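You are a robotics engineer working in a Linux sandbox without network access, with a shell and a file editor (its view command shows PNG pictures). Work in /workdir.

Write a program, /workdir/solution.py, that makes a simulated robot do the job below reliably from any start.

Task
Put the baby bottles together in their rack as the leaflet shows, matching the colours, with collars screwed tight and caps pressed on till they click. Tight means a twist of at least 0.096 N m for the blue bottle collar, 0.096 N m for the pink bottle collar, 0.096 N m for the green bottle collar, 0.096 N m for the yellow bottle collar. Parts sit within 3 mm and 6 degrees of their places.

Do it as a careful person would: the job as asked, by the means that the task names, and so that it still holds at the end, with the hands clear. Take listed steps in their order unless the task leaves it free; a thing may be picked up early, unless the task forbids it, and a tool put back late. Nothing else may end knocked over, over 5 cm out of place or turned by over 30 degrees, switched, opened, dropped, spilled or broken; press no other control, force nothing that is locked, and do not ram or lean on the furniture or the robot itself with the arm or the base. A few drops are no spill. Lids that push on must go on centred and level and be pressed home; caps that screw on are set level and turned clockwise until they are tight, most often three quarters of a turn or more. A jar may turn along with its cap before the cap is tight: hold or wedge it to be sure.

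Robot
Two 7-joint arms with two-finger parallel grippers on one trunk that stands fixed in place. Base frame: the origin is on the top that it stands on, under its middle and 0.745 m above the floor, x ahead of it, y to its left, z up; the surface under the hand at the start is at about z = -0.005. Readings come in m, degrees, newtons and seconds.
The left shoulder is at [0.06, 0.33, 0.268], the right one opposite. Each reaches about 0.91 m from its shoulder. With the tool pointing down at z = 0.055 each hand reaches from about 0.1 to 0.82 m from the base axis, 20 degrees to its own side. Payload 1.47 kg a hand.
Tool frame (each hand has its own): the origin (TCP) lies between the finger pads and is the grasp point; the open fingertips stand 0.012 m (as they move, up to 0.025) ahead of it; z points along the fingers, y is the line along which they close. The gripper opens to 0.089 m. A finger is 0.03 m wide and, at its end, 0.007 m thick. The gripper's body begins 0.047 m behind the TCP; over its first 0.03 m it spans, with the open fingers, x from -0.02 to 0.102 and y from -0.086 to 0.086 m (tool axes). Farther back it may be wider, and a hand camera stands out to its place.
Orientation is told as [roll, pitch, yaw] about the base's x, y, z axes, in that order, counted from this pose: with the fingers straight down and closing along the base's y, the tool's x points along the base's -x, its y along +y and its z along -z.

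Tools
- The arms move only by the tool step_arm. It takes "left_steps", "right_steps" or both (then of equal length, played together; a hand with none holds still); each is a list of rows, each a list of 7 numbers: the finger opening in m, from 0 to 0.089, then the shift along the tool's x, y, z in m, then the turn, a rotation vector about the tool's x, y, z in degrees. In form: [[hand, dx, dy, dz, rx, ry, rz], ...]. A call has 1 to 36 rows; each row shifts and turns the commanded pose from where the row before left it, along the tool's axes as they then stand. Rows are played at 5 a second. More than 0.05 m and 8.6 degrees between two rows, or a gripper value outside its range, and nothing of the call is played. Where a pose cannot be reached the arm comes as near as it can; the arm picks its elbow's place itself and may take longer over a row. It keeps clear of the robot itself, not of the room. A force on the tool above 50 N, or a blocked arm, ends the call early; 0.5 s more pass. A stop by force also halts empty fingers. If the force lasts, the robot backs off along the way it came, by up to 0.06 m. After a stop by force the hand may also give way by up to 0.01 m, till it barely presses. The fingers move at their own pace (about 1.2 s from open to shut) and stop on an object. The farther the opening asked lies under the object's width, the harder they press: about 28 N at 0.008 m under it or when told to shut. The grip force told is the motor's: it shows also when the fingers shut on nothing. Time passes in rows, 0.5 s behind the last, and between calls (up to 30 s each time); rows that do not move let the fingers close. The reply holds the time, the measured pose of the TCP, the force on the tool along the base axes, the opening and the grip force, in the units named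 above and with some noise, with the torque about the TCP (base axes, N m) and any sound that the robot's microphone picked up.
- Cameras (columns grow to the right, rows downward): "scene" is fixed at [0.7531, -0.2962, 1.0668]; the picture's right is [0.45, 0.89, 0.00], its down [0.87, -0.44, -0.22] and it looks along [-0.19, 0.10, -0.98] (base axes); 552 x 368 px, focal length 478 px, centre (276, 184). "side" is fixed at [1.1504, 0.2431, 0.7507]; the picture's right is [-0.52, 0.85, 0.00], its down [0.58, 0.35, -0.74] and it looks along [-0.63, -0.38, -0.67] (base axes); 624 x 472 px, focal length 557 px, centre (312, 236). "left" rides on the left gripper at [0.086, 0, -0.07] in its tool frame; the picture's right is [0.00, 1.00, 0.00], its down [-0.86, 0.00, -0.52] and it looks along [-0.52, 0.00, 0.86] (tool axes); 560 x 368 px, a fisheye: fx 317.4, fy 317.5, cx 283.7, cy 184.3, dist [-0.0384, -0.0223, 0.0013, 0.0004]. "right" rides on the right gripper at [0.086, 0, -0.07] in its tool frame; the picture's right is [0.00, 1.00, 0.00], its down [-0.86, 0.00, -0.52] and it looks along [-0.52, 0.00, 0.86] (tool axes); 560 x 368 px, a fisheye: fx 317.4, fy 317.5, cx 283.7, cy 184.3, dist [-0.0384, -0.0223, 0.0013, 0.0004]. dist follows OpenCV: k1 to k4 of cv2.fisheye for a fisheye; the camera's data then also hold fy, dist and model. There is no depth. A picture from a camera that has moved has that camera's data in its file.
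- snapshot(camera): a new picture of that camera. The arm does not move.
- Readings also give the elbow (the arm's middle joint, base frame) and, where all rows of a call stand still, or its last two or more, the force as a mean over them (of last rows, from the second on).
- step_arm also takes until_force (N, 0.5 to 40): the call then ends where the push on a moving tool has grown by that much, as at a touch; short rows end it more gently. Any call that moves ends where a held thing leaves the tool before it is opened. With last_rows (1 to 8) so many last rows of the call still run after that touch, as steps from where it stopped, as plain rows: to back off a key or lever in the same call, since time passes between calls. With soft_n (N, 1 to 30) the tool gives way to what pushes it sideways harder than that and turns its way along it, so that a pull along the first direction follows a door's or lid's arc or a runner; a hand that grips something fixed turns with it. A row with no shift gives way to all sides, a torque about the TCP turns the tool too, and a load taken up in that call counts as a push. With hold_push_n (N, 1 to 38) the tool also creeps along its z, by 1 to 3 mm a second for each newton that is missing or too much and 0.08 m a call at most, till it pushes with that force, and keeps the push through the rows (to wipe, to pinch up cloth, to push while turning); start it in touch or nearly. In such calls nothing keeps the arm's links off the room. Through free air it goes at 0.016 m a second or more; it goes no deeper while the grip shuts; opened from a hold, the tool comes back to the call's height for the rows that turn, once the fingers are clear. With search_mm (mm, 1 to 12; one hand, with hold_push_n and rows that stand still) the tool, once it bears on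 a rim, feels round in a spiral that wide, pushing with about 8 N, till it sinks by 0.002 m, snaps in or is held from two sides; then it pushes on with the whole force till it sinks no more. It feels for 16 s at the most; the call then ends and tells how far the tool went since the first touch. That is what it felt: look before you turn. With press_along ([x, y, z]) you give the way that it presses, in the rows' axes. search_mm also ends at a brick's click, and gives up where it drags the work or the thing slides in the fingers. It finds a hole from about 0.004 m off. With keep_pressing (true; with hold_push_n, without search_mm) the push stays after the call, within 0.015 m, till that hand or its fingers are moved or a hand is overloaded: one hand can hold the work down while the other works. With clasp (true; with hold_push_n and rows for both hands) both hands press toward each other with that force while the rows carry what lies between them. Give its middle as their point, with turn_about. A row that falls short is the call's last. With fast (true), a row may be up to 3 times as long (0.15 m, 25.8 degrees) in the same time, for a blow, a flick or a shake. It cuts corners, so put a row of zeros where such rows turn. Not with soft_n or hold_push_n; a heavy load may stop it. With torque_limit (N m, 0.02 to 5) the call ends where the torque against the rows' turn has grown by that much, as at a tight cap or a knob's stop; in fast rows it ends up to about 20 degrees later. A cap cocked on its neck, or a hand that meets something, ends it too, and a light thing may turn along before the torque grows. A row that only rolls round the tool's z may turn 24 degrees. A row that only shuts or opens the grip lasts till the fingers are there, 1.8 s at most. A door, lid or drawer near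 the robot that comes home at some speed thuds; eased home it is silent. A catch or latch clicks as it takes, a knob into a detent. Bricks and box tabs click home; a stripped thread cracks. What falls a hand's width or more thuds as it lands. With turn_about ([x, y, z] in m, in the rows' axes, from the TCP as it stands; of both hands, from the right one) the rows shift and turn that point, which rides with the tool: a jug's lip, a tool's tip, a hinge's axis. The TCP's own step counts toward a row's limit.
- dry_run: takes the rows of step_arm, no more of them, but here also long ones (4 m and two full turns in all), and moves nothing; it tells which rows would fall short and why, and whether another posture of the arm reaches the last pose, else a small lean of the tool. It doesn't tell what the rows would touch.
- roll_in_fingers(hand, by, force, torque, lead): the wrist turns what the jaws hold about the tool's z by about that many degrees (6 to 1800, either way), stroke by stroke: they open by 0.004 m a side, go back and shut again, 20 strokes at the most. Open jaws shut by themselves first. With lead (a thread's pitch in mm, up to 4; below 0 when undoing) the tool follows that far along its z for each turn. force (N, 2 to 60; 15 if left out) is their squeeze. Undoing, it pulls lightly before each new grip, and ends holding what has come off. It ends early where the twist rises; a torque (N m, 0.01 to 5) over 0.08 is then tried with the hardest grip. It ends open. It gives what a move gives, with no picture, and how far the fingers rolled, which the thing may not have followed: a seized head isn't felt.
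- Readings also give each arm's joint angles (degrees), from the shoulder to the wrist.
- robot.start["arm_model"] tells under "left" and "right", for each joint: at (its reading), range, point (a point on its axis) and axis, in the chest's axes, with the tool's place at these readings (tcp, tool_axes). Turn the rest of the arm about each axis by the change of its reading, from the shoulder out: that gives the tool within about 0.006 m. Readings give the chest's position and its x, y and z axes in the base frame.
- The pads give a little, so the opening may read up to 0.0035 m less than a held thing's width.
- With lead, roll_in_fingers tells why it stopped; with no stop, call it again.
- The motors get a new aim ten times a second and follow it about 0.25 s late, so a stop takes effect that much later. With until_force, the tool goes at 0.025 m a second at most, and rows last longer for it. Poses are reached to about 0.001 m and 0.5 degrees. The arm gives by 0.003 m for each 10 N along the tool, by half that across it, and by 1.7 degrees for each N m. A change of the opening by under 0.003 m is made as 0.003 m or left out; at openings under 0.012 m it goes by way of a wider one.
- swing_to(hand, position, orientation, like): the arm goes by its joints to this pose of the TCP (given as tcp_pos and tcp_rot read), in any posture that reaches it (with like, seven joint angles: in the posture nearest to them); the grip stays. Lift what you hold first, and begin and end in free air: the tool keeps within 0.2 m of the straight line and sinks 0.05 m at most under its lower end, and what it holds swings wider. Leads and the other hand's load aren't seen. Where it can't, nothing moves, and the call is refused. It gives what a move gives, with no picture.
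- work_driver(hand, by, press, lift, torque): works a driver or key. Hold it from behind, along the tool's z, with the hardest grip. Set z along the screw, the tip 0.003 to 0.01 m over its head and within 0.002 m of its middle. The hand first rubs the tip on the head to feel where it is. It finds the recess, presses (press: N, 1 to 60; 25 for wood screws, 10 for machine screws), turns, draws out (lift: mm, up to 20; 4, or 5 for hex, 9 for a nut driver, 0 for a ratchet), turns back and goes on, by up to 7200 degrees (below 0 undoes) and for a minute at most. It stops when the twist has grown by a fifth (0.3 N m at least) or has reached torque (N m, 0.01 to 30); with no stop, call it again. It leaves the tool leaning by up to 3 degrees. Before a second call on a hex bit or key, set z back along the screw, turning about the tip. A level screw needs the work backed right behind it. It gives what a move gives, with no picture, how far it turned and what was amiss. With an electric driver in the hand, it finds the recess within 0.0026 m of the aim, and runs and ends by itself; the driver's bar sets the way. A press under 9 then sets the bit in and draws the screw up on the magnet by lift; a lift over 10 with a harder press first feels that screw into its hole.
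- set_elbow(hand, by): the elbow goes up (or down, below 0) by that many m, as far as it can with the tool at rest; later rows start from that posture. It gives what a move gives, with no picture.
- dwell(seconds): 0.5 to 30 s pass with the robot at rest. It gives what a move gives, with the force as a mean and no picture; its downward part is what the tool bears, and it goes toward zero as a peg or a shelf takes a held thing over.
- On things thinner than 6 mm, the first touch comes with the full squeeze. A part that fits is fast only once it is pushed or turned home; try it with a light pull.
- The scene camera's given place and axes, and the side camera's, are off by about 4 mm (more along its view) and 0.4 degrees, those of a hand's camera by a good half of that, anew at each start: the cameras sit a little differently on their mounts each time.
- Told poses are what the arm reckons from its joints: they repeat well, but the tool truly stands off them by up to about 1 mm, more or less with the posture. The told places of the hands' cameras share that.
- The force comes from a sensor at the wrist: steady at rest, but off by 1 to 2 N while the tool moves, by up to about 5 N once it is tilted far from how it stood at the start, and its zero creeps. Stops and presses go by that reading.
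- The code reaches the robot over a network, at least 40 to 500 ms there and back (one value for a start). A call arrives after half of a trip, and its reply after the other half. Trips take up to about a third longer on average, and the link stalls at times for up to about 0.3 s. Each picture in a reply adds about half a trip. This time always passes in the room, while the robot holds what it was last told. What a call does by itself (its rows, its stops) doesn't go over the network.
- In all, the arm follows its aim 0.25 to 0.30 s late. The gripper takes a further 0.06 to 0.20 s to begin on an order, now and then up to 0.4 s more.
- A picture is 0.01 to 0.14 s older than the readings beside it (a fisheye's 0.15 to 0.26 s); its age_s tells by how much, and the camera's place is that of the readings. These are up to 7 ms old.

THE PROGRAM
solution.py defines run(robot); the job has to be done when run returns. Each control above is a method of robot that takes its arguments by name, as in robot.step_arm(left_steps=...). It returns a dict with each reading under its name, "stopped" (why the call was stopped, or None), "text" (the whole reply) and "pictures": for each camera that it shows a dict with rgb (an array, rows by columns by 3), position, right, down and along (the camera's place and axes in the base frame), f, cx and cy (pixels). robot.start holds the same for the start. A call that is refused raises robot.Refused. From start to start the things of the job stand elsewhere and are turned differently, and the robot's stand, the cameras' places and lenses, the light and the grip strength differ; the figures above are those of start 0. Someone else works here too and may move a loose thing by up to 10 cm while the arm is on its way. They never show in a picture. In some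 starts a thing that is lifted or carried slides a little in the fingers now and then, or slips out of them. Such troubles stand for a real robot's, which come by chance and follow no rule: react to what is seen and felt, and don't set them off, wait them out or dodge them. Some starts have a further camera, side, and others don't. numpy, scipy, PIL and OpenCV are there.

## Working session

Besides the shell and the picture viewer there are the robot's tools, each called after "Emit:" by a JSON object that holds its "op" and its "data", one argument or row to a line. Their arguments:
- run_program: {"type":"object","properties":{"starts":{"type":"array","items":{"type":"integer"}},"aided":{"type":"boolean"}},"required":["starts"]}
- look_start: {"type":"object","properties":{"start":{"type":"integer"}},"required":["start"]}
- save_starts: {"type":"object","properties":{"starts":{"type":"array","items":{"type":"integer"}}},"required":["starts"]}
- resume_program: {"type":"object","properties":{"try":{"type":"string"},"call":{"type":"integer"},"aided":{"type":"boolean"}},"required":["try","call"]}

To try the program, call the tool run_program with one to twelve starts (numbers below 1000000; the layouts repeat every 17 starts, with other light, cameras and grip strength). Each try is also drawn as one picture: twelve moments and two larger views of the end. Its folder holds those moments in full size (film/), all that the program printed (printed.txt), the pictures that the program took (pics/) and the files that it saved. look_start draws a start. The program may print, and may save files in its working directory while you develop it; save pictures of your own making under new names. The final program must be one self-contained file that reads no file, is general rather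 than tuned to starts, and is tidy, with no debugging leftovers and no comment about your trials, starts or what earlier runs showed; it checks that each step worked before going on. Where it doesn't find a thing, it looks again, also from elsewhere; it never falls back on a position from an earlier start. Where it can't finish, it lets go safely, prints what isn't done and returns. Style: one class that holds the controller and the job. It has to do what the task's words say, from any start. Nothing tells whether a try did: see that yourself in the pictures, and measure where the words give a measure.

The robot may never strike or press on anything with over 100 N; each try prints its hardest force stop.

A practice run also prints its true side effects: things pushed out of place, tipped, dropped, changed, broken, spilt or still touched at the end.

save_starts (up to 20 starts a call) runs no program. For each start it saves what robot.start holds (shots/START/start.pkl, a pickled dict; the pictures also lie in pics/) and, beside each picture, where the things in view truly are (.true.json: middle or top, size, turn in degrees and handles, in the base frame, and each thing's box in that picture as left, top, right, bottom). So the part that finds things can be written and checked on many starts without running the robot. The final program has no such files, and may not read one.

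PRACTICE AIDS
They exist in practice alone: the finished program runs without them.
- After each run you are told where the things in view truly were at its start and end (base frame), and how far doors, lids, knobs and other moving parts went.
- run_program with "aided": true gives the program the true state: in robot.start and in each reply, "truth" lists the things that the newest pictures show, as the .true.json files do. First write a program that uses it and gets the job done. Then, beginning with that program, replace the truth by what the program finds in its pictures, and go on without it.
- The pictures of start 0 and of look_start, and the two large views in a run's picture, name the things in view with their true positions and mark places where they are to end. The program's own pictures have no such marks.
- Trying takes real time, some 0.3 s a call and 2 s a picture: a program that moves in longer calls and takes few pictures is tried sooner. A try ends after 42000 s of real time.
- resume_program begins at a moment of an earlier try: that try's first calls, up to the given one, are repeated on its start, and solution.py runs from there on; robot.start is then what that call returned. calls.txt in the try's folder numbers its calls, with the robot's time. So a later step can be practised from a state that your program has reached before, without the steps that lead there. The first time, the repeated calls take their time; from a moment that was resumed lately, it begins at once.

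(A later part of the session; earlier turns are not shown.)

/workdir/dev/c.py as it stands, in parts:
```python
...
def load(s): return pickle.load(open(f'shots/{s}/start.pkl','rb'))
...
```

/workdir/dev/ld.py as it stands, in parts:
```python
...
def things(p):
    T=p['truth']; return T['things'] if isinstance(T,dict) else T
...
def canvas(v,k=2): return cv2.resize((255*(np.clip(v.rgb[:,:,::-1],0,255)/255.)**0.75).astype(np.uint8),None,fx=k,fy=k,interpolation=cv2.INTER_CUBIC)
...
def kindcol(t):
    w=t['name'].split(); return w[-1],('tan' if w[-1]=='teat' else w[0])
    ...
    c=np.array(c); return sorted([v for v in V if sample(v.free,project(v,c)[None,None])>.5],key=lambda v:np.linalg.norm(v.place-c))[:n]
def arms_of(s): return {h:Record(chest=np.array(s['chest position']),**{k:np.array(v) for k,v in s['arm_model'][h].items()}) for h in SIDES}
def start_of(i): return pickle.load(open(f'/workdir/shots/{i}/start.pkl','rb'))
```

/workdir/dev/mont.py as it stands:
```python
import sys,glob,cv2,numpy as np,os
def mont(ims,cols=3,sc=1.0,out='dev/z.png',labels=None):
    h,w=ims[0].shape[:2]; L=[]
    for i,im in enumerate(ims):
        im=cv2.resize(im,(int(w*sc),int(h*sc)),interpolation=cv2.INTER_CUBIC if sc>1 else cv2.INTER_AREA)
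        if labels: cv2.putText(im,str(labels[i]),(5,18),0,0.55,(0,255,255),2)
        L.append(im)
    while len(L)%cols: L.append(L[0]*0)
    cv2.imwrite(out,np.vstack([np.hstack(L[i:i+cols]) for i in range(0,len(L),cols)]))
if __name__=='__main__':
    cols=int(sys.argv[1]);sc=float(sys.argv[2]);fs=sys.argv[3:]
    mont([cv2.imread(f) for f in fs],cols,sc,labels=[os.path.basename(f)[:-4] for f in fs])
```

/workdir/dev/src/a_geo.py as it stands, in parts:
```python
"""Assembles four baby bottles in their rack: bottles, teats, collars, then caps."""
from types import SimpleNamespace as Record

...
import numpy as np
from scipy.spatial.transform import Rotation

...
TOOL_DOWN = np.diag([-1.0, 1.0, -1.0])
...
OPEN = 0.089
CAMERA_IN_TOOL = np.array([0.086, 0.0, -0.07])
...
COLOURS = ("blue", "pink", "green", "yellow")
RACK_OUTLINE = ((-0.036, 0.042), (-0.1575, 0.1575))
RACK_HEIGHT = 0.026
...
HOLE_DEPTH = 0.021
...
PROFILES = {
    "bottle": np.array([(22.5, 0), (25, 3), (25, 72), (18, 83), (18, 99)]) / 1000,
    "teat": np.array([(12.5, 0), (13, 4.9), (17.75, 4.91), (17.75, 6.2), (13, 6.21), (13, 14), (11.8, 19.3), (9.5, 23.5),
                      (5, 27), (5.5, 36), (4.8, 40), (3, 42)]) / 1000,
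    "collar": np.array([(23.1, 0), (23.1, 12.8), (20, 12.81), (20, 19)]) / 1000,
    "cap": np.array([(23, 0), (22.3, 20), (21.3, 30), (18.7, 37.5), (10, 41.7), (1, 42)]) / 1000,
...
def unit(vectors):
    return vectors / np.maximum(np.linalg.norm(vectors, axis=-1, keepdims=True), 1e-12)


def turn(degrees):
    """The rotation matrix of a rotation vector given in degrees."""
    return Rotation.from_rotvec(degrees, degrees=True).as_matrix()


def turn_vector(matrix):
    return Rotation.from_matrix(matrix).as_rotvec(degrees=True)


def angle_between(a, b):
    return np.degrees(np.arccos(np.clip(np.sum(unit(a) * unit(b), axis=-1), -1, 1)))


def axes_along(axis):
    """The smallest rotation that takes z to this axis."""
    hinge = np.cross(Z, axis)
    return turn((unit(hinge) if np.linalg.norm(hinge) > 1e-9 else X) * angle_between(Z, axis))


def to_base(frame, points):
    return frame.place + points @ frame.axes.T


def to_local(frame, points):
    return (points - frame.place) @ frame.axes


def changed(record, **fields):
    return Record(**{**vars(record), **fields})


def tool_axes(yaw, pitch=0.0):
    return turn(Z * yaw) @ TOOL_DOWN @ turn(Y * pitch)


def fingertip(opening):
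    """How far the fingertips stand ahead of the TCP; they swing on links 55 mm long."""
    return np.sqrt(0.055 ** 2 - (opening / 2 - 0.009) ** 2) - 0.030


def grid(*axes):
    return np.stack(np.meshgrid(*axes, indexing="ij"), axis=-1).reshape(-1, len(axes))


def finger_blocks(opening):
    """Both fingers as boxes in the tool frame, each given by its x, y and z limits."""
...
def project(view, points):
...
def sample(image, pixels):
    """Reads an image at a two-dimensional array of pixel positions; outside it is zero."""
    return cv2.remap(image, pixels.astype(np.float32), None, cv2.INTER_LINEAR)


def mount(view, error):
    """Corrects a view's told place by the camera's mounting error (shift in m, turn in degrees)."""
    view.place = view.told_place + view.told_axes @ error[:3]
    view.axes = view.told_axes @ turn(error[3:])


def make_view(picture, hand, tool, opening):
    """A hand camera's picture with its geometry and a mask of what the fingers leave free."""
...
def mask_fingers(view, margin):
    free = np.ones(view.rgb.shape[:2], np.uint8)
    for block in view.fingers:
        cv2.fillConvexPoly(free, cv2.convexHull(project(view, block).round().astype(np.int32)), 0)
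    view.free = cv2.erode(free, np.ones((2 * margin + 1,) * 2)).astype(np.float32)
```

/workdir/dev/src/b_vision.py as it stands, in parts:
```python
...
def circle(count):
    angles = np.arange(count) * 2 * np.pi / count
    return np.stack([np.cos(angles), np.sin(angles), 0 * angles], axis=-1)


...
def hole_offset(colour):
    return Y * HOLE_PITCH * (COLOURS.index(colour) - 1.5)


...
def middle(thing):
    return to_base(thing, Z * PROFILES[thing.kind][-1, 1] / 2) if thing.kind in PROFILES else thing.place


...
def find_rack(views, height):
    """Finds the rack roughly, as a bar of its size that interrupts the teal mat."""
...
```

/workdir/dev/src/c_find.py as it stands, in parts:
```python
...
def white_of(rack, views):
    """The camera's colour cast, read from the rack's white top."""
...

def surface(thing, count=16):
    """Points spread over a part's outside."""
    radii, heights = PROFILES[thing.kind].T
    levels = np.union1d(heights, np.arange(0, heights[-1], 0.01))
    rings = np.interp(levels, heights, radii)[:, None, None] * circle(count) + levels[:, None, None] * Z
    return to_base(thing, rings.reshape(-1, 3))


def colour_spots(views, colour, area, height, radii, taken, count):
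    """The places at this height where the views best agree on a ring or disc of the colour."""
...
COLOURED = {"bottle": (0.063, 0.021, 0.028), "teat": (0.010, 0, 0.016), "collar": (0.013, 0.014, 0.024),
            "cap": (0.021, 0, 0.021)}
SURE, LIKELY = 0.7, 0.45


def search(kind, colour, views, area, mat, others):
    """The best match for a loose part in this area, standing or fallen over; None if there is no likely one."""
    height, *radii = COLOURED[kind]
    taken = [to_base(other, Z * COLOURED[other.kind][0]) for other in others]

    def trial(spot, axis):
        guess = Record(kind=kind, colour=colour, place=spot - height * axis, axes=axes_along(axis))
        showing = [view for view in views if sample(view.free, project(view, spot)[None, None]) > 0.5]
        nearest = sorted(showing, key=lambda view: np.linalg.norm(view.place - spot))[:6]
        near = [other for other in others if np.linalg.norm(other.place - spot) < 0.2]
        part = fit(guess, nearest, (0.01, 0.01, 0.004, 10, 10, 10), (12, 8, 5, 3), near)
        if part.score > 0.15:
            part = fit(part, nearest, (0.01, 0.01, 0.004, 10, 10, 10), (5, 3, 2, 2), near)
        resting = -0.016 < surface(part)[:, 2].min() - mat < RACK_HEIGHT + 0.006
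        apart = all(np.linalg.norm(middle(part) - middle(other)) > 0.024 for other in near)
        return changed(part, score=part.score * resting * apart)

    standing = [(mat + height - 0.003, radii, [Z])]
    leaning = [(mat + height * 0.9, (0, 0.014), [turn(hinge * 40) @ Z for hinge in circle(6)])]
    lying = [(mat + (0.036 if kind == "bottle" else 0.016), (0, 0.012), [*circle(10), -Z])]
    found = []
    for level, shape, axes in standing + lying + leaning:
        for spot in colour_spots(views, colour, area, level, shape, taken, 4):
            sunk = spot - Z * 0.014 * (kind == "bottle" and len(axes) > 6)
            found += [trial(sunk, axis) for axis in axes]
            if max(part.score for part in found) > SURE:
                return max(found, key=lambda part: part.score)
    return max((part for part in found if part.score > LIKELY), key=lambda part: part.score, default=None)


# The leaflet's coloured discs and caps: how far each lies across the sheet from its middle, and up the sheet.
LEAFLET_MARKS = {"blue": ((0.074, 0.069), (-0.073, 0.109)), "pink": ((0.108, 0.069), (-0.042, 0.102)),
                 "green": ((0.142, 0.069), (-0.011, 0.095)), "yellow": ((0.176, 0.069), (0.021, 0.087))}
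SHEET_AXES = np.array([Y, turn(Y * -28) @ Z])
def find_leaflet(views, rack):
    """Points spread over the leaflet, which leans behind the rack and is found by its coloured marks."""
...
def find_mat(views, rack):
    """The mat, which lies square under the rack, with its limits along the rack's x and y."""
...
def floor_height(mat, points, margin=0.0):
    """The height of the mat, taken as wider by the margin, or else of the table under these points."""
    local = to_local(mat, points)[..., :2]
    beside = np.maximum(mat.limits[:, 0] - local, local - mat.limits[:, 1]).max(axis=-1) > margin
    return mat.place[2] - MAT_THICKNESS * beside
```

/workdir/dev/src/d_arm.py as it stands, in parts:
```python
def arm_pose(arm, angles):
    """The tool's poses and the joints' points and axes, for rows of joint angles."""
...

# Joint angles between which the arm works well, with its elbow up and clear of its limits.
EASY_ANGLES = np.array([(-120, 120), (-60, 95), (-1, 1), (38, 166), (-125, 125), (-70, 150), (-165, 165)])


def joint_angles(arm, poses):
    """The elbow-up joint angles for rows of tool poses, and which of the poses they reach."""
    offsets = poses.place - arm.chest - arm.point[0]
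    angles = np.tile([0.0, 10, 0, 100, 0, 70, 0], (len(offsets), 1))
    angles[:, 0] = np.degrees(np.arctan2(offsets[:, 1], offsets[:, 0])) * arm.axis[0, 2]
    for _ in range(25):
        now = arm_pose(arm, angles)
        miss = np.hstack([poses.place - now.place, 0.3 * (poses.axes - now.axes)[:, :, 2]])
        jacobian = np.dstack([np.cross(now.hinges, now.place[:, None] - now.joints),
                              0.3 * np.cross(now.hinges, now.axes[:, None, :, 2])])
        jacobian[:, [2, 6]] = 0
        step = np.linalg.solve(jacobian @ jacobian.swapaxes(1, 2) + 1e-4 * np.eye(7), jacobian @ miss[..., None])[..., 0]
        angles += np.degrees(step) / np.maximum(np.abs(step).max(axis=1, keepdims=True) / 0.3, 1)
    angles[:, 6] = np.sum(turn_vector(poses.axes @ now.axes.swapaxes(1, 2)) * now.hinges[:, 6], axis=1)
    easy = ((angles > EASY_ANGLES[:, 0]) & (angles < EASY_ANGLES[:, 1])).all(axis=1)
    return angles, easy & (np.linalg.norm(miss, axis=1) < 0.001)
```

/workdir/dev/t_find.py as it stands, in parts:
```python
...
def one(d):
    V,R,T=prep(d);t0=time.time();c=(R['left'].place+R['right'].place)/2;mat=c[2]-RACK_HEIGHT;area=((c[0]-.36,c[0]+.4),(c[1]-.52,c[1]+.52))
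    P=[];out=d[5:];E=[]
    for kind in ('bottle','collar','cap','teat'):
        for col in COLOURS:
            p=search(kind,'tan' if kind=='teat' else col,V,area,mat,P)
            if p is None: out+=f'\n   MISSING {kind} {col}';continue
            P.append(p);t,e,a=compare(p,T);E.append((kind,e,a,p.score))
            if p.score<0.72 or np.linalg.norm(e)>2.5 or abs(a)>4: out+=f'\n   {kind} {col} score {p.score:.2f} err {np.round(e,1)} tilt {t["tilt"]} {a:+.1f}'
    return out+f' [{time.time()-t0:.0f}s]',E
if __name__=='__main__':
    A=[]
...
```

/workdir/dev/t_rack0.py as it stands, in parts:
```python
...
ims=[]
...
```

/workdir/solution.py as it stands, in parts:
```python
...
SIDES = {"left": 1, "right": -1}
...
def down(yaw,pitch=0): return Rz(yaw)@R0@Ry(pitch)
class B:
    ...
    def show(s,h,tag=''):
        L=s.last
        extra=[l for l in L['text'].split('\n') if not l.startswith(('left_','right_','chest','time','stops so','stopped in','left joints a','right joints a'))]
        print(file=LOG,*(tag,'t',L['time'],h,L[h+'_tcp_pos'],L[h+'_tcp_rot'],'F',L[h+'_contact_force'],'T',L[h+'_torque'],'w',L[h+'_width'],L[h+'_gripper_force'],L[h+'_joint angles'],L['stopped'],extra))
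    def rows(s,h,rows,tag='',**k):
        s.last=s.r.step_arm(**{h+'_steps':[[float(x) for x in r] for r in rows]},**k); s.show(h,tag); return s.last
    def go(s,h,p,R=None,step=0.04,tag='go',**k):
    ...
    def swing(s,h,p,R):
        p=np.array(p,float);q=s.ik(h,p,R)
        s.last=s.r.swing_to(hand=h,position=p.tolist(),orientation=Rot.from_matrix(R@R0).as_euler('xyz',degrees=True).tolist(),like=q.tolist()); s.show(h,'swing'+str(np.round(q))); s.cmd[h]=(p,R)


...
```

View /workdir/dev/z.png

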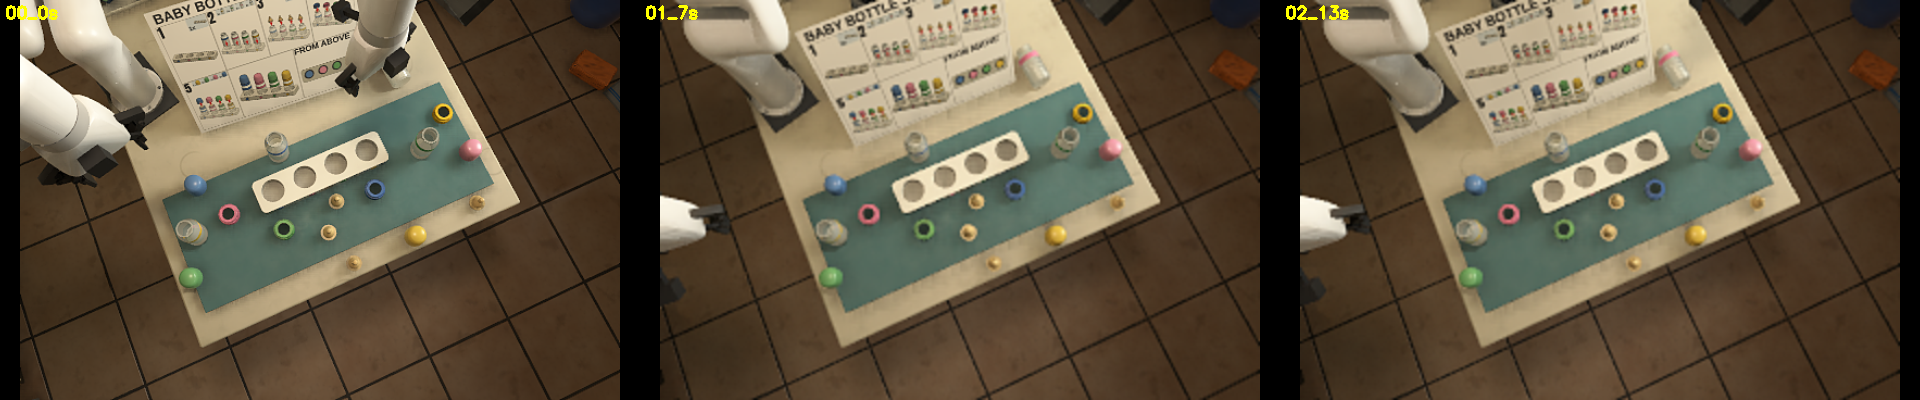

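```bash
cd /workdir; export OMP_NUM_THREADS=1 OPENBLAS_NUM_THREADS=1
cat >> dev/ld.py <<'E'
def fixedview(p):
    v=make_view({**p,'fy':p['f'],'dist':[1/3,2/15,17/315,62/2835]},'fixed',Record(place=np.array([0,0,-50.]),axes=np.eye(3)),0.05);v.free[:]=1;return v
def boxes(im,v,T,B,k=1,col=(0,0,255)):
    for b in B:
        u=project(v,to_base(T,grid(*b)))*k
        for a in range(8):
            for d in (1,2,4):
                if not a&d: cv2.line(im,tuple(u[a].round().astype(int)),tuple(u[a|d].round().astype(int)),col,1)
E
cat > dev/t_lay.py <<'E'
exec(open('dev/ld.py').read())
import json
out={};ims=[]
for st in range(17):
    s=start_of(st);A=arms_of(s);V=[fixedview(s['pictures'][c]) for c in ('scene','side')]
    T=[]
    for f in glob.glob(f'shots/{st}/pics/*.true.json'):
        for t in things(dict(truth=json.load(open(f)))):
            if not any(t['name']==u['name'] and t['centre']==u['centre'] for u in T): T.append(t)
    mat=max(t['foot_top_z'][0] for t in T if t['tilt']==0)
    rack=fit(find_rack(V,mat+.026),V,[.02,.02,.001,0,0,5],(6,4,2,2))
    for v in V: v.white=white_of(rack,[v])
    L=find_leaflet(V,rack);G=L.reshape(37,31,3);o=f'{st} n={len(T)} rack {rack.place.round(3)} {turn_vector(rack.axes)[2]:.0f}'
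    for h,c in (('right',G[0,-1]),('left',G[-1,-1])):
        d=c[:2]-[.06,.33*SIDES[h]];o+=f' {h} r {np.hypot(*d):.3f} az {-SIDES[h]*np.degrees(np.arctan2(d[1],d[0])):.0f}'
    print(o);out[st]=dict(rack=rack,leaflet=L,truth=T)
    for h in SIDES:
        if (st,h) in ((0,'right'),(7,'right'),(7,'left'),(4,'left'),(9,'right'),(6,'left')):
            P=arm_pose(A[h],np.array([s[h+'_joint angles']]));y=P.hinges[0,1]*-SIDES[h];F=Record(place=P.joints[0,0],axes=np.array([np.cross(y,Z),y,Z]).T)
            for v in V[(st==7 and h=='right')*0+1:]+(V[:1] if st==7 else []):
                im=canvas(v,2);boxes(im,v,F,[((-.05,.05),(-.06,.12),(-.05,.05))],2);u=project(v,F.place)*2;ims.append(cv2.getRectSubPix(im,(400,400),(int(u[0]),int(max(u[1],100)))))
pickle.dump(out,open('dev/layouts.pkl','wb'));mont(ims,4,1)
E
python dev/t_lay.py
```

```text
0 n=16 rack [ 0.511 -0.116  0.03 ] -14 right r 0.162 az 40 left r 0.278 az 31
1 n=16 rack [ 0.467 -0.07   0.028] -9 right r 0.112 az 49 left r 0.201 az 49
2 n=16 rack [0.457 0.04  0.037] 7 right r 0.176 az 1 left r 0.253 az 73
3 n=16 rack [0.426 0.092 0.024] 13 right r 0.208 az 53 left r 0.090 az 54
4 n=16 rack [0.476 0.025 0.033] 7 right r 0.172 az 22 left r 0.189 az 68
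5 n=16 rack [ 0.482 -0.068  0.04 ] -10 right r 0.207 az 66 left r 0.182 az 17
6 n=16 rack [0.502 0.046 0.026] 4 right r 0.196 az 49 left r 0.146 az 36
7 n=16 rack [ 0.497 -0.109  0.028] -16 right r 0.118 az 67 left r 0.239 az 38
8 n=16 rack [ 0.528 -0.03   0.035] -1 right r 0.189 az 43 left r 0.198 az 32
9 n=16 rack [ 0.412 -0.221  0.034] -8 right r 0.119 az 2 left r 0.326 az 47
10 n=16 rack [ 0.491 -0.085  0.023] -10 right r 0.178 az 44 left r 0.165 az 41
11 n=16 rack [ 0.45  -0.071  0.025] -7 right r 0.140 az 70 left r 0.142 az 47
12 n=16 rack [0.513 0.073 0.027] 8 right r 0.192 az 31 left r 0.180 az 49
13 n=16 rack [0.53  0.012 0.029] 1 right r 0.249 az 59 left r 0.170 az 7
14 n=16 rack [ 0.49  -0.011  0.021] 0 right r 0.216 az 37 left r 0.159 az 41
15 n=16 rack [ 0.467 -0.049  0.025] -7 right r 0.107 az 51 left r 0.182 az 56
16 n=16 rack [ 0.471 -0.059  0.028] -7 right r 0.175 az 48 left r 0.121 az 60
```

View /workdir/dev/z.png

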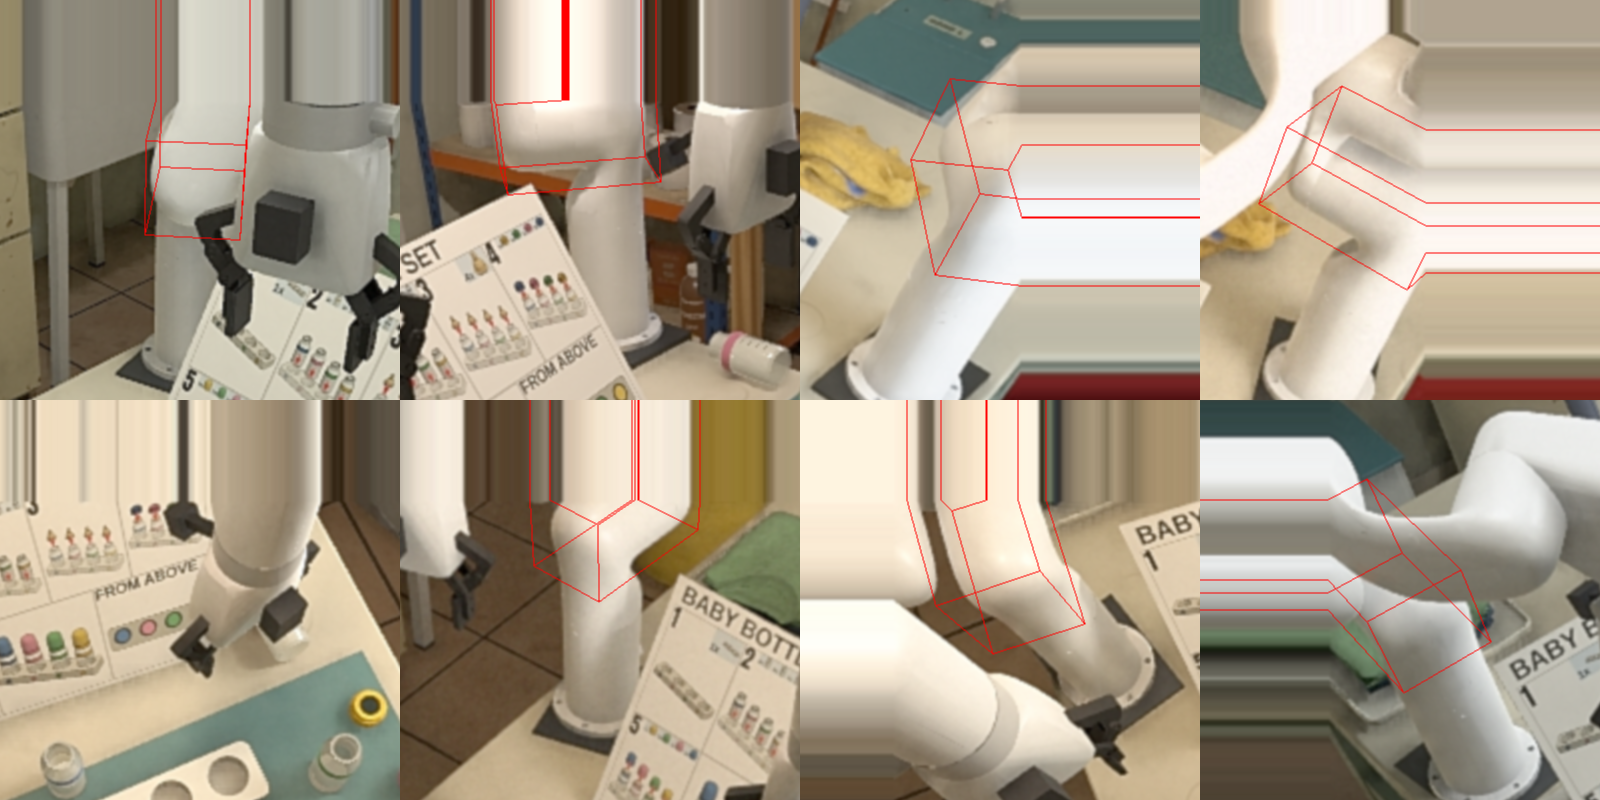

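```bash
cd /workdir; export OMP_NUM_THREADS=1 OPENBLAS_NUM_THREADS=1
python - <<'E'
p='dev/src/a_geo.py';s=open(p).read()
s=s.replace('''def tool_axes(yaw, pitch=0.0):
    return turn(Z * yaw) @ TOOL_DOWN @ turn(Y * pitch)
''','''def shifted(pose, shift):
    return changed(pose, place=pose.place + shift)


def absolute(frame, pose):
    return changed(pose, place=to_base(frame, pose.place), axes=frame.axes @ pose.axes)


def relative(frame, pose):
    return changed(pose, place=to_local(frame, pose.place), axes=frame.axes.T @ pose.axes)


def select(poses, index):
    return Record(place=poses.place[index], axes=poses.axes[index])


def tool_axes(yaw, pitch=0.0):
    """The axes of a tool that points down, turned by the yaw; the pitch lifts its camera's side."""
    return turn(np.multiply.outer(yaw, Z)) @ TOOL_DOWN @ turn(np.multiply.outer(pitch, Y))
''')
open(p,'w').write(s)
p='dev/src/c_find.py';s=open(p).read()
s=s.replace('def surface(thing, count=16):','def surface(thing):').replace('np.arange(0, heights[-1], 0.01))','np.arange(0, heights[-1], 0.008))').replace('circle(count) + levels','circle(24) + levels')
a=s.index('def search(');b=s.index("\n\n# The leaflet's coloured")
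s=s[:a]+'''def refit(guess, views, others):
    """Fits a part from a rough guess, in the nearest views that show it."""
    spot = middle(guess)
    showing = [view for view in views if sample(view.free, project(view, spot)[None, None]) > 0.5]
    nearest = sorted(showing, key=lambda view: np.linalg.norm(view.place - spot))[:6]
    near = [other for other in others if np.linalg.norm(other.place - spot) < 0.2]
    part = fit(guess, nearest, (0.01, 0.01, 0.004, 10, 10, 10), (12, 8, 5, 3), near)
    if part.score > 0.15:
        part = fit(part, nearest, (0.01, 0.01, 0.004, 10, 10, 10), (5, 3, 2, 2), near)
    return part


def search(kind, colour, views, mat, others, guesses):
    """The best match for a loose part, standing or fallen over; None if there is no likely one."""
    height, *radii = COLOURED[kind]
    taken = [to_base(other, Z * COLOURED[other.kind][0]) for other in others]
    area, level = mat.place[:2, None] + ((-0.36, 0.4), (-0.52, 0.52)), mat.place[2]

    def apart(part, parts):
        return all(np.linalg.norm(middle(part) - middle(other)) > 0.024 for other in parts)

    def trial(spot, axis):
        part = refit(Record(kind=kind, colour=colour, place=spot - height * axis, axes=axes_along(axis)), views, others)
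        resting = -0.016 < surface(part)[:, 2].min() - level < RACK_HEIGHT + 0.006
        return changed(part, score=part.score * resting * apart(part, others))

    def batches():
        alike = [other for other in others if other.kind == kind]
        for guess in guesses:
            if apart(guess, alike) and apart(part := refit(guess, views, others), alike):
                yield [part]
        standing = (level + height - 0.003, radii, [Z])
        leaning = (level + height * 0.9, (0, 0.014), turn(circle(6) * 40) @ Z)
        lying = (level + (0.036 if kind == "bottle" else 0.016), (0, 0.012), [*circle(10), -Z])
        for spot_height, shape, axes in (standing, lying, leaning):
            for spot in colour_spots(views, colour, area, spot_height, shape, taken, 4):
                yield [trial(spot - Z * 0.014 * (kind == "bottle" and len(axes) > 6), axis) for axis in axes]

    best = Record(score=0)
    for batch in batches():
        best = max(best, *batch, key=lambda part: part.score)
        if best.score > SURE:
            break
    return best if best.score > LIKELY else None
'''+s[b:]
s+='''

def settle(part, views, mat, others):
    """Stands a part upright on what is under it, if the views bear that out as well as its fitted pose."""
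    foot = np.append(middle(part)[:2], floor_height(mat, middle(part)))
    if angle_between(part.axes[:, 2], Z) > 16 or abs(foot[2] - part.place[2]) > 0.007:
        return part
    views = sorted(views, key=lambda view: np.linalg.norm(view.place - foot))[:6]
    upright = fit(changed(part, place=foot, axes=np.eye(3)), views, SLIDING, (4, 2, 2), others)
    return upright if upright.score > 0.92 * fit(part, views, SLIDING, (2,), others).score else part
'''
s=s.replace('SURE, LIKELY = 0.7, 0.45\n','SURE, LIKELY = 0.7, 0.45\nSLIDING = (0.005, 0.005, 0, 0, 0, 0)\n')
open(p,'w').write(s)
p='dev/src/d_arm.py';s=open(p).read()
s=s[:s.index('# Joint angles between')]+'''# Joint angles between which the arm works well, with its elbow up and clear of its limits.
EASY_ANGLES = np.array([(-120, 120), (-60, 95), (-100, 1), (38, 170), (-125, 125), (-70, 150), (-165, 165)])


def joint_angles(arm, poses):
    """The joint angles for rows of tool poses, and which of the poses they reach.

    The third joint turns only by what the shoulder may not.
    """
    offsets = poses.place - arm.shoulder
    angles = np.tile([0.0, 10, 0, 100, 0, 70, 0], (len(offsets), 1))
    angles[:, 0] = -arm.side * np.degrees(np.arctan2(offsets[:, 1], offsets[:, 0]))
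    for _ in range(25):
        heading = angles[:, 0] + angles[:, 2]
        angles[:, 0], angles[:, 2] = np.maximum(heading, arm.least_turn), np.minimum(heading - arm.least_turn, 0)
        now = arm_pose(arm, angles)
        miss = np.hstack([poses.place - now.place, 0.3 * (poses.axes - now.axes)[:, :, 2]])
        jacobian = np.dstack([np.cross(now.hinges, now.place[:, None] - now.joints),
                              0.3 * np.cross(now.hinges, now.axes[:, None, :, 2])])
        jacobian[heading < arm.least_turn, 0] = jacobian[heading >= arm.least_turn, 2] = jacobian[:, 6] = 0
        step = np.linalg.solve(jacobian @ jacobian.swapaxes(1, 2) + 1e-4 * np.eye(7), jacobian @ miss[..., None])[..., 0]
        angles += np.degrees(step) / np.maximum(np.abs(step).max(axis=1, keepdims=True) / 0.3, 1)
    angles[:, 6] = np.sum(turn_vector(poses.axes @ now.axes.swapaxes(1, 2)) * now.hinges[:, 6], axis=1)
    easy = ((angles > EASY_ANGLES[:, 0]) & (angles < EASY_ANGLES[:, 1])).all(axis=1)
    own_side = np.minimum(arm.side * now.place[:, 1], arm.side * now.joints[:, 5, 1]) > -0.22
    return angles, easy & own_side & (np.linalg.norm(miss, axis=1) < 0.001)


def arm_balls(arm, poses):
    """Balls that cover the arm's links, the shoulder's housing first: their middles for each pose, and their radii."""
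    shoulder, elbow, wrist = poses.joints[:, [1, 3, 5]].swapaxes(0, 1)
    inward = -arm.side * poses.hinges[:, 1]
    middles = [shoulder + 0.08 * inward, (2 * shoulder + elbow) / 3 + 0.05 * inward, (elbow + wrist) / 2,
               (elbow + 3 * wrist) / 4, wrist]
    return np.stack(middles, axis=1), np.array([0.05, 0.055, 0.085, 0.075, 0.085])


def least_turn(arm, leaflet):
    """How far the shoulder may turn outward before its housing sweeps into the leaflet."""
    turns = np.arange(-90, 41)
    middles, radii = arm_balls(arm, arm_pose(arm, np.outer(turns, np.eye(7)[0])))
    return turns[cdist(middles[:, 0], leaflet).min(axis=1) < radii[0] + 0.02].max(initial=turns[0])


# The palm, the wrist, the box at the palm's back, the camera's stalk and the camera, each with a margin.
HAND_BLOCKS = [((-0.041, 0.041), (-0.058, 0.058), (-0.150, -0.066)), ((-0.048, 0.048), (-0.048, 0.048), (-0.290, -0.150)),
               ((-0.064, -0.03), (-0.025, 0.025), (-0.128, -0.078)), ((0.03, 0.09), (-0.012, 0.012), (-0.108, -0.072)),
               ((0.066, 0.117), (-0.020, 0.020), (-0.106, -0.057))]


def hand_blocks(opening):
    links = ((-0.02, 0.02), (-opening / 2 - 0.042, opening / 2 + 0.042), (-0.09, -0.047))
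    return np.array([*finger_blocks(opening), links, *HAND_BLOCKS])


AMPLE = 0.018  # Room in m beyond which more makes no difference.


def block_room(poses, blocks, points):
    """How near these points come to blocks that ride on the tool through rows of poses."""
    low, high = blocks[..., 0], blocks[..., 1]
    local = (points - poses.place[:, None]) @ poses.axes
    local = local[((local > low.min(axis=0) - AMPLE) & (local < high.max(axis=0) + AMPLE)).all(axis=-1), None]
    return np.linalg.norm(local - np.clip(local, low, high), axis=-1).min(initial=AMPLE)


def floor_room(poses, blocks, mat):
    """How far the blocks stay above the mat and the table, for each of the poses."""
    corners = poses.place[:, None] + np.vstack([grid(*block) for block in blocks]) @ poses.axes.swapaxes(1, 2)
    return (corners[..., 2] - floor_height(mat, corners, 0.003)).min(axis=1)


def link_room(arm, angles, points):
    middles, radii = arm_balls(arm, arm_pose(arm, angles))
    return (cdist(middles.reshape(-1, 3), points).min(axis=1).reshape(-1, len(radii)) - radii).min()


# The ways to hold each part: the pads' place over its foot and its distance from the pads' edges, the part's width
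# there, the opening that grips it, and whether it can be put in its place when held so.
GRIPS = {"bottle": [Record(height=0.062, inset=0.011, width=0.050, squeeze=0.040, fits=True)],
         "teat": [Record(height=0.0140, inset=0.005, width=0.026, squeeze=0.015, fits=True),
                  Record(height=0.0055, inset=0.005, width=0.036, squeeze=0.026, fits=False)],
         "collar": [Record(height=0.0085, inset=0.005, width=0.047, squeeze=0.035, fits=True)],
         "cap": [Record(height=0.018, inset=0.008, width=0.046, squeeze=0.038, fits=True)]}
SLACK = 0.022  # By so much the fingers open wider than the part.


def grasps(part, grip, mat):
    """Tool poses that take a part by its sides, their lean from its axis, and how awkward each is."""
    spins, leans, corners = grid(np.arange(0, 360, 15), np.arange(-180, 180, 7.5), (0, -1, 1)).T
    axes = part.axes @ tool_axes(spins, leans)
    pads = np.outer(corners * (0.015 - grip.inset), X) + Z * (fingertip(grip.width) - grip.inset)
    poses = Record(place=to_base(part, Z * grip.height) - np.einsum("nij,nj->ni", axes, pads), axes=axes)
    slants = angle_between(axes[:, :, 2], -Z)
    costs = np.abs(leans) + 1.5 * np.maximum(slants - 45, 0) + 30 * np.abs(axes[:, 2, 1]) + 4 * np.abs(corners)
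    usable = (slants < 62) & (floor_room(poses, finger_blocks(grip.width) + finger_blocks(grip.width + SLACK), mat) > 0.001)
    blocks, own = hand_blocks(grip.width + 0.003), surface(part)
    usable[usable] = [block_room(select(poses, [i]), blocks, own) > 0.001 for i in np.flatnonzero(usable)]
    return select(poses, usable), np.abs(leans[usable]), costs[usable]


def holding(held, target, axes):
    """The tool's pose, near these axes, that stands the held part upright with its foot on the target."""
    axes = axes_along(axes @ held.axes[:, 2]).T @ axes
    return Record(place=target - axes @ held.place, axes=axes)
'''
open(p,'w').write(s)
p='dev/src/a_geo.py';s=open(p).read()
s=s.replace('from types import','from collections import Counter\nfrom types import').replace('from scipy.spatial.transform','from scipy.spatial.distance import cdist\nfrom scipy.spatial.transform')
open(p,'w').write(s)
E
cat > dev/src/e_job.py <<'E'


# Heights of the parts' feet over the foot of their bottle: where they are set down, and where they end.
SET_DOWN = {"bottle": 0.0, "teat": 0.0945, "collar": 0.095, "cap": 0.103}
HOME = {"bottle": 0.0, "teat": 0.0945, "collar": 0.089, "cap": 0.102}
# A part that is let go with less tilt than this comes to stand on its foot.
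RIGHTING = {"bottle": 3, "teat": 30, "collar": 45, "cap": 25}
MOST_LEAN = 31
TIGHT = 0.16  # N m; a margin over the 0.096 that is asked for.
TRIES = 6
STILL = np.zeros(6)

# Places for the left camera, mirrored for the right one: x and y from the rack, z, and the tool's yaw and pitch.
OVERVIEWS = (((0, 0.3, 0.42, 180, 10), (0.14, 0.3, 0.4, 180, 31), (0.14, 0.1, 0.4, 180, 31), (0, 0.1, 0.42, 180, 10)),
             ((-0.15, 0.4, 0.36, 250, 10), (0.2, 0.36, 0.3, 190, 31), (0.04, 0.2, 0.3, 180, 15), (0.2, 0.18, 0.3, 170, 31),
              (0.15, 0.02, 0.3, 150, 31), (-0.07, 0.06, 0.33, 180, 5)))
RACK_VIEWS = ((0, 0.2, 0.25, 260, -10), (0.1, 0.03, 0.26, 180, 0), (0, -0.14, 0.26, 80, 0))


class BottleAssembly:
    """Drives one arm at a time through the job. A step that goes wrong raises RuntimeError and is tried anew."""

    def __init__(self, robot):
        self.robot = robot
        self.readings = robot.start
        self.arms = {}
        chest = np.array(robot.start["chest position"])
        for hand, side in SIDES.items():
            model = {name: np.array(value) for name, value in robot.start["arm_model"][hand].items()}
            self.arms[hand] = Record(**model, side=side, chest=chest, shoulder=chest + model["point"][0], least_turn=25,
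                                     mounting=np.zeros(6), white=np.ones(3, np.float32))
        self.hand = "left"
        self.opening = OPEN
        self.held = None
        self.clicked = False
        self.rack = self.mat = None
        self.leaflet = np.empty((0, 3))
        self.loose = []
        self.placed, self.done = set(), set()
        self.mishaps = Counter()
        self.random = np.random.default_rng(0)

    # The job

    def run(self):
        try:
            self.prepare()
            for kind in PROFILES:
                for colour in COLOURS * TRIES:
                    if self.next_kind(colour) == kind:
                        self.attempt(kind, colour)
            self.park()
        except RuntimeError as mishap:
            print(f"Stopped: {mishap}.")
        undone = [f"{kind} for the {colour} place" for kind in PROFILES for colour in COLOURS if (kind, colour) not in self.done]
        print("Not done: " + ", ".join(undone) + "." if undone else "All four bottles are put together.")

    def next_kind(self, colour):
        return next((kind for kind in PROFILES if (kind, colour) not in self.done), None)

    def attempt(self, kind, colour):
        try:
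            self.assemble(kind, colour)
            self.done.add((kind, colour))
        except RuntimeError as mishap:
            print(f"{kind} for the {colour} place: {mishap}.")
            self.mishaps[kind, colour] += 1
            self.free_hand()
            self.survey()

    def assemble(self, kind, colour):
        if (kind, colour) not in self.placed:
            self.bring(kind, colour)
        part = self.examine(kind, colour)
        if kind == "collar":
            self.screw(part)
        elif kind == "cap":
            self.press(part)

    def bring(self, kind, colour):
        """Takes a part to its place, by way of the mat if it has to be gripped anew."""
        for _ in range(5):
            plan = self.plan_grasp(kind, colour)
            self.pick(plan)
            if plan.direct and (way := self.plan_seating(kind, colour)):
                return self.put_in(kind, colour, way)
            self.put_aside(self.seat(kind, colour).place)
        raise RuntimeError("found no grip that fits its place")

    def free_hand(self):
        """Leaves the hand empty and above everything."""
        for _ in range(3):
            try:
                self.withdraw()
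                if self.held:
                    self.put_aside(self.tool.place)
                return
            except RuntimeError as mishap:
                print(f"Freeing the hand: {mishap}.")

    # Picking and placing

    def pick(self, plan):
        self.use(plan.hand)
        self.grip(plan.grip.width + SLACK)
        self.travel(plan.hover)
        part, views, grasp = plan.part, [], relative(plan.part, plan.pose)
        others = self.parts(plan.part)
        for gap in (0.06, 0.0, None):
            views.append(self.look())
            part = self.follow(part, views, others)
            if gap is not None:
                self.approach(shifted(absolute(part, grasp), plan.up * gap))
        if np.linalg.norm(absolute(part, grasp).place - self.tool.place) > 0.002:
            self.approach(absolute(part, grasp))
        self.grip(plan.grip.squeeze)
        self.loose = [other for other in self.loose if other is not plan.part]
        self.held = changed(relative(self.tool, part), grip=plan.grip)
        self.move(shifted(self.tool, plan.up * 0.02), 0.007)
        self.move(changed(self.tool, place=plan.hover.place))

    def put_in(self, kind, colour, way):
        self.travel(way.hover)
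        self.clicked = False
        entry = HOLE_DEPTH + 0.008 if kind == "bottle" else 0.013
        for _ in range(3):
            self.move(shifted(self.take_aim(kind, colour), Z * 0.065))
            pose = self.take_aim(kind, colour)
            self.move(shifted(pose, Z * 0.05))
            if not self.move(shifted(pose, Z * entry), until_force=5):
                self.touch(shifted(pose, -Z * 0.004))
            if self.tool.place[2] - pose.place[2] > 0.003:
                self.push([STILL] * 3, 5, search_mm=3)
            if self.tool.place[2] - pose.place[2] < 0.004:
                self.placed.add((kind, colour))
                return self.release(Z)
            self.move(shifted(self.tool, Z * 0.08))
        raise RuntimeError("it does not go into its place")

    def take_aim(self, kind, colour):
        """Sees how the part sits in the fingers and where its place is, and gives the tool's pose to set it down."""
        view = self.look()
        self.see_held(view)
        self.see_rack([view])
        target = self.seat("bottle", colour).place + Z * SET_DOWN[kind]
        if kind != "bottle":
            base = self.seat("collar" if kind == "cap" else "bottle", colour)
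            seen = fit(base, [view], (0.002, 0.002, 0, 0, 0, 0), (5, 3, 2, 2), self.parts(base))
            if seen.score > LIKELY:
                target[:2] = seen.place[:2]
        if angle_between(self.held.axes[:, 2], self.tool.axes[2]) > 20:
            raise RuntimeError("it turned in the fingers")
        return holding(self.held, target, self.tool.axes)

    def put_aside(self, towards):
        """Sets the held part on a free spot of the mat, as near upright as the grip allows."""
        self.see_held(self.look())
        way = self.plan_aside(towards)
        self.travel(way.hover)
        if not self.move(shifted(way.pose, Z * 0.02), until_force=6):
            self.touch(shifted(way.pose, -Z * 0.005))
        part = absolute(self.tool, self.held)
        if angle_between(part.axes[:, 2], Z) < RIGHTING[part.kind] + 5:
            part = changed(part, place=np.append(part.place[:2], self.mat.place[2]), axes=np.eye(3))
        self.loose.append(part)
        self.release(Z, SLACK)

    def release(self, away, slack=0.012):
        width, self.held = self.held.grip.width, None
        self.grip(width + slack)
        self.move(shifted(self.tool, away * 0.03), 0.01)
        self.withdraw()

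    # Screwing and pressing

    def screw(self, collar):
        """Runs the collar down by its upper ring, pressing so that the bottle does not turn along, then tightens it."""
        for _ in range(4):
            self.grip_ring(collar, 145)
            if self.twist(collar, 288, 24, 8, 0.05) > 0.04:
                break
        for force in (22, 30, 38):
            self.grip_ring(collar, 60)
            if self.twist(collar, 100, 3, force, TIGHT) > 0.85 * TIGHT:
                break
        else:
            raise RuntimeError("the collar does not come tight")
        self.grip(0.056)
        self.withdraw()

    def grip_ring(self, collar, wound):
        """Grips the collar's upper ring, with the wrist wound back from its middle by so many degrees."""
        self.grip(0.054)
        back = self.reading("joint angles")[6] * self.arm.side - wound
        self.play(np.tile(np.r_[STILL[:5], back / 14], (14, 1)))
        upright = axes_along(-self.tool.axes[:, 2]).T @ self.tool.axes
        for height in (0.0368, 0.040, 0.0335):
            self.approach(Record(place=collar.place + Z * (height + 0.004), axes=upright))
            self.approach(Record(place=collar.place + Z * height, axes=upright))
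            self.grip(0.03)
            if abs(self.reading("width") - 0.040) < 0.003:
                return
            self.grip(0.054)
        raise RuntimeError("the fingers miss the collar's ring")

    def twist(self, collar, degrees, pace, force, limit):
        """Turns the gripped collar under a push, notes how it sinks, and gives the torque that it took."""
        self.play([STILL] * 3)
        zero = self.reading("torque")[2]
        self.play([STILL] * 5, hold_push_n=force)
        stopped = self.play([np.r_[STILL[:5], pace]] * int(degrees / pace), hold_push_n=force, torque_limit=limit)
        torque = self.reading("torque")[2] - zero
        self.ease()
        collar.place = np.append(collar.place[:2], self.tool.place[2] - 0.0368)
        return max(torque, limit * stopped)

    def press(self, cap):
        """Presses on the cap's top with shut fingers until it clicks."""
        top = changed(self.tool, place=to_base(cap, Z * 0.042) + Z * fingertip(0))
        self.move(shifted(top, Z * 0.02))
        self.grip(0)
        self.move(shifted(top, Z * 0.008))
        if not self.touch(shifted(top, -Z * 0.006)):
            raise RuntimeError("the fingers do not meet the cap")
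        for force in (18, 28, 38):
            self.push([STILL] * 10, force)
            if self.clicked:
                return self.withdraw()
        raise RuntimeError("the cap does not click")

    # Looking

    def prepare(self):
        """Finds the rack, the leaflet and the mat, measures how the cameras sit on their mounts, and finds the parts."""
        for self.hand in SIDES:
            self.move(shifted(self.tool, Z * max(0.34 - self.tool.place[2], 0)))
        self.use("left")
        views = []
        for x, y in ((0.46, 0.05), (0.5, -0.12), (0.5, 0.22), (0.62, 0.05)):
            self.travel(Record(place=np.array([x - 0.04, y, 0.33]), axes=tool_axes(180, 28)))
            views.append(self.look())
            rack = fit(find_rack(views, 0.03), views, (0.02, 0.02, 0.02, 0, 0, 5), (10, 6, 4, 2, 2))
            if rack.score > LIKELY and len(views) > 1:
                break
        else:
            raise RuntimeError("the rack is not to be seen")
        self.rack, self.arm.white[:] = rack, white_of(rack, views)
        self.see_surroundings(views)
        views, racks = [], []
        for hand, arm in self.arms.items():
            own = self.look_from(hand, RACK_VIEWS[::-1] + OVERVIEWS[0][::-1])
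            racks.append(fit(rack, own, (0.02, 0.02, 0.02, 0, 0, 5), (14, 10, 7, 5, 3, 2, 2, 2), mounting=arm.mounting))
            arm.white[:] = white_of(racks[-1], own)
            for view in own:
                mask_fingers(view, 2)
            views += own
        self.rack = changed(racks[0], place=np.mean([rack.place for rack in racks], axis=0))
        self.see_surroundings(views)
        self.survey(views)

    def see_surroundings(self, views):
        self.mat, self.leaflet = find_mat(views, self.rack), find_leaflet(views, self.rack)
        for arm in self.arms.values():
            arm.least_turn = least_turn(arm, self.leaflet)

    def survey(self, views=()):
        """Finds the rack and all loose parts anew, looking from further places if one is missing."""
        for places in OVERVIEWS:
            if places is not OVERVIEWS[0] or not views:
                for hand in sorted(SIDES, key=lambda hand: hand != self.hand):
                    views = [*views, *self.look_from(hand, places)]
            guesses = (self.rack, find_rack(views, self.rack.place[2]))
            self.rack = max((fit(guess, views, (0.01, 0.01, 0, 0, 0, 3), others=self.parts()) for guess in guesses),
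                            key=lambda rack: rack.score)
            if self.find_parts(views):
                return

    def find_parts(self, views):
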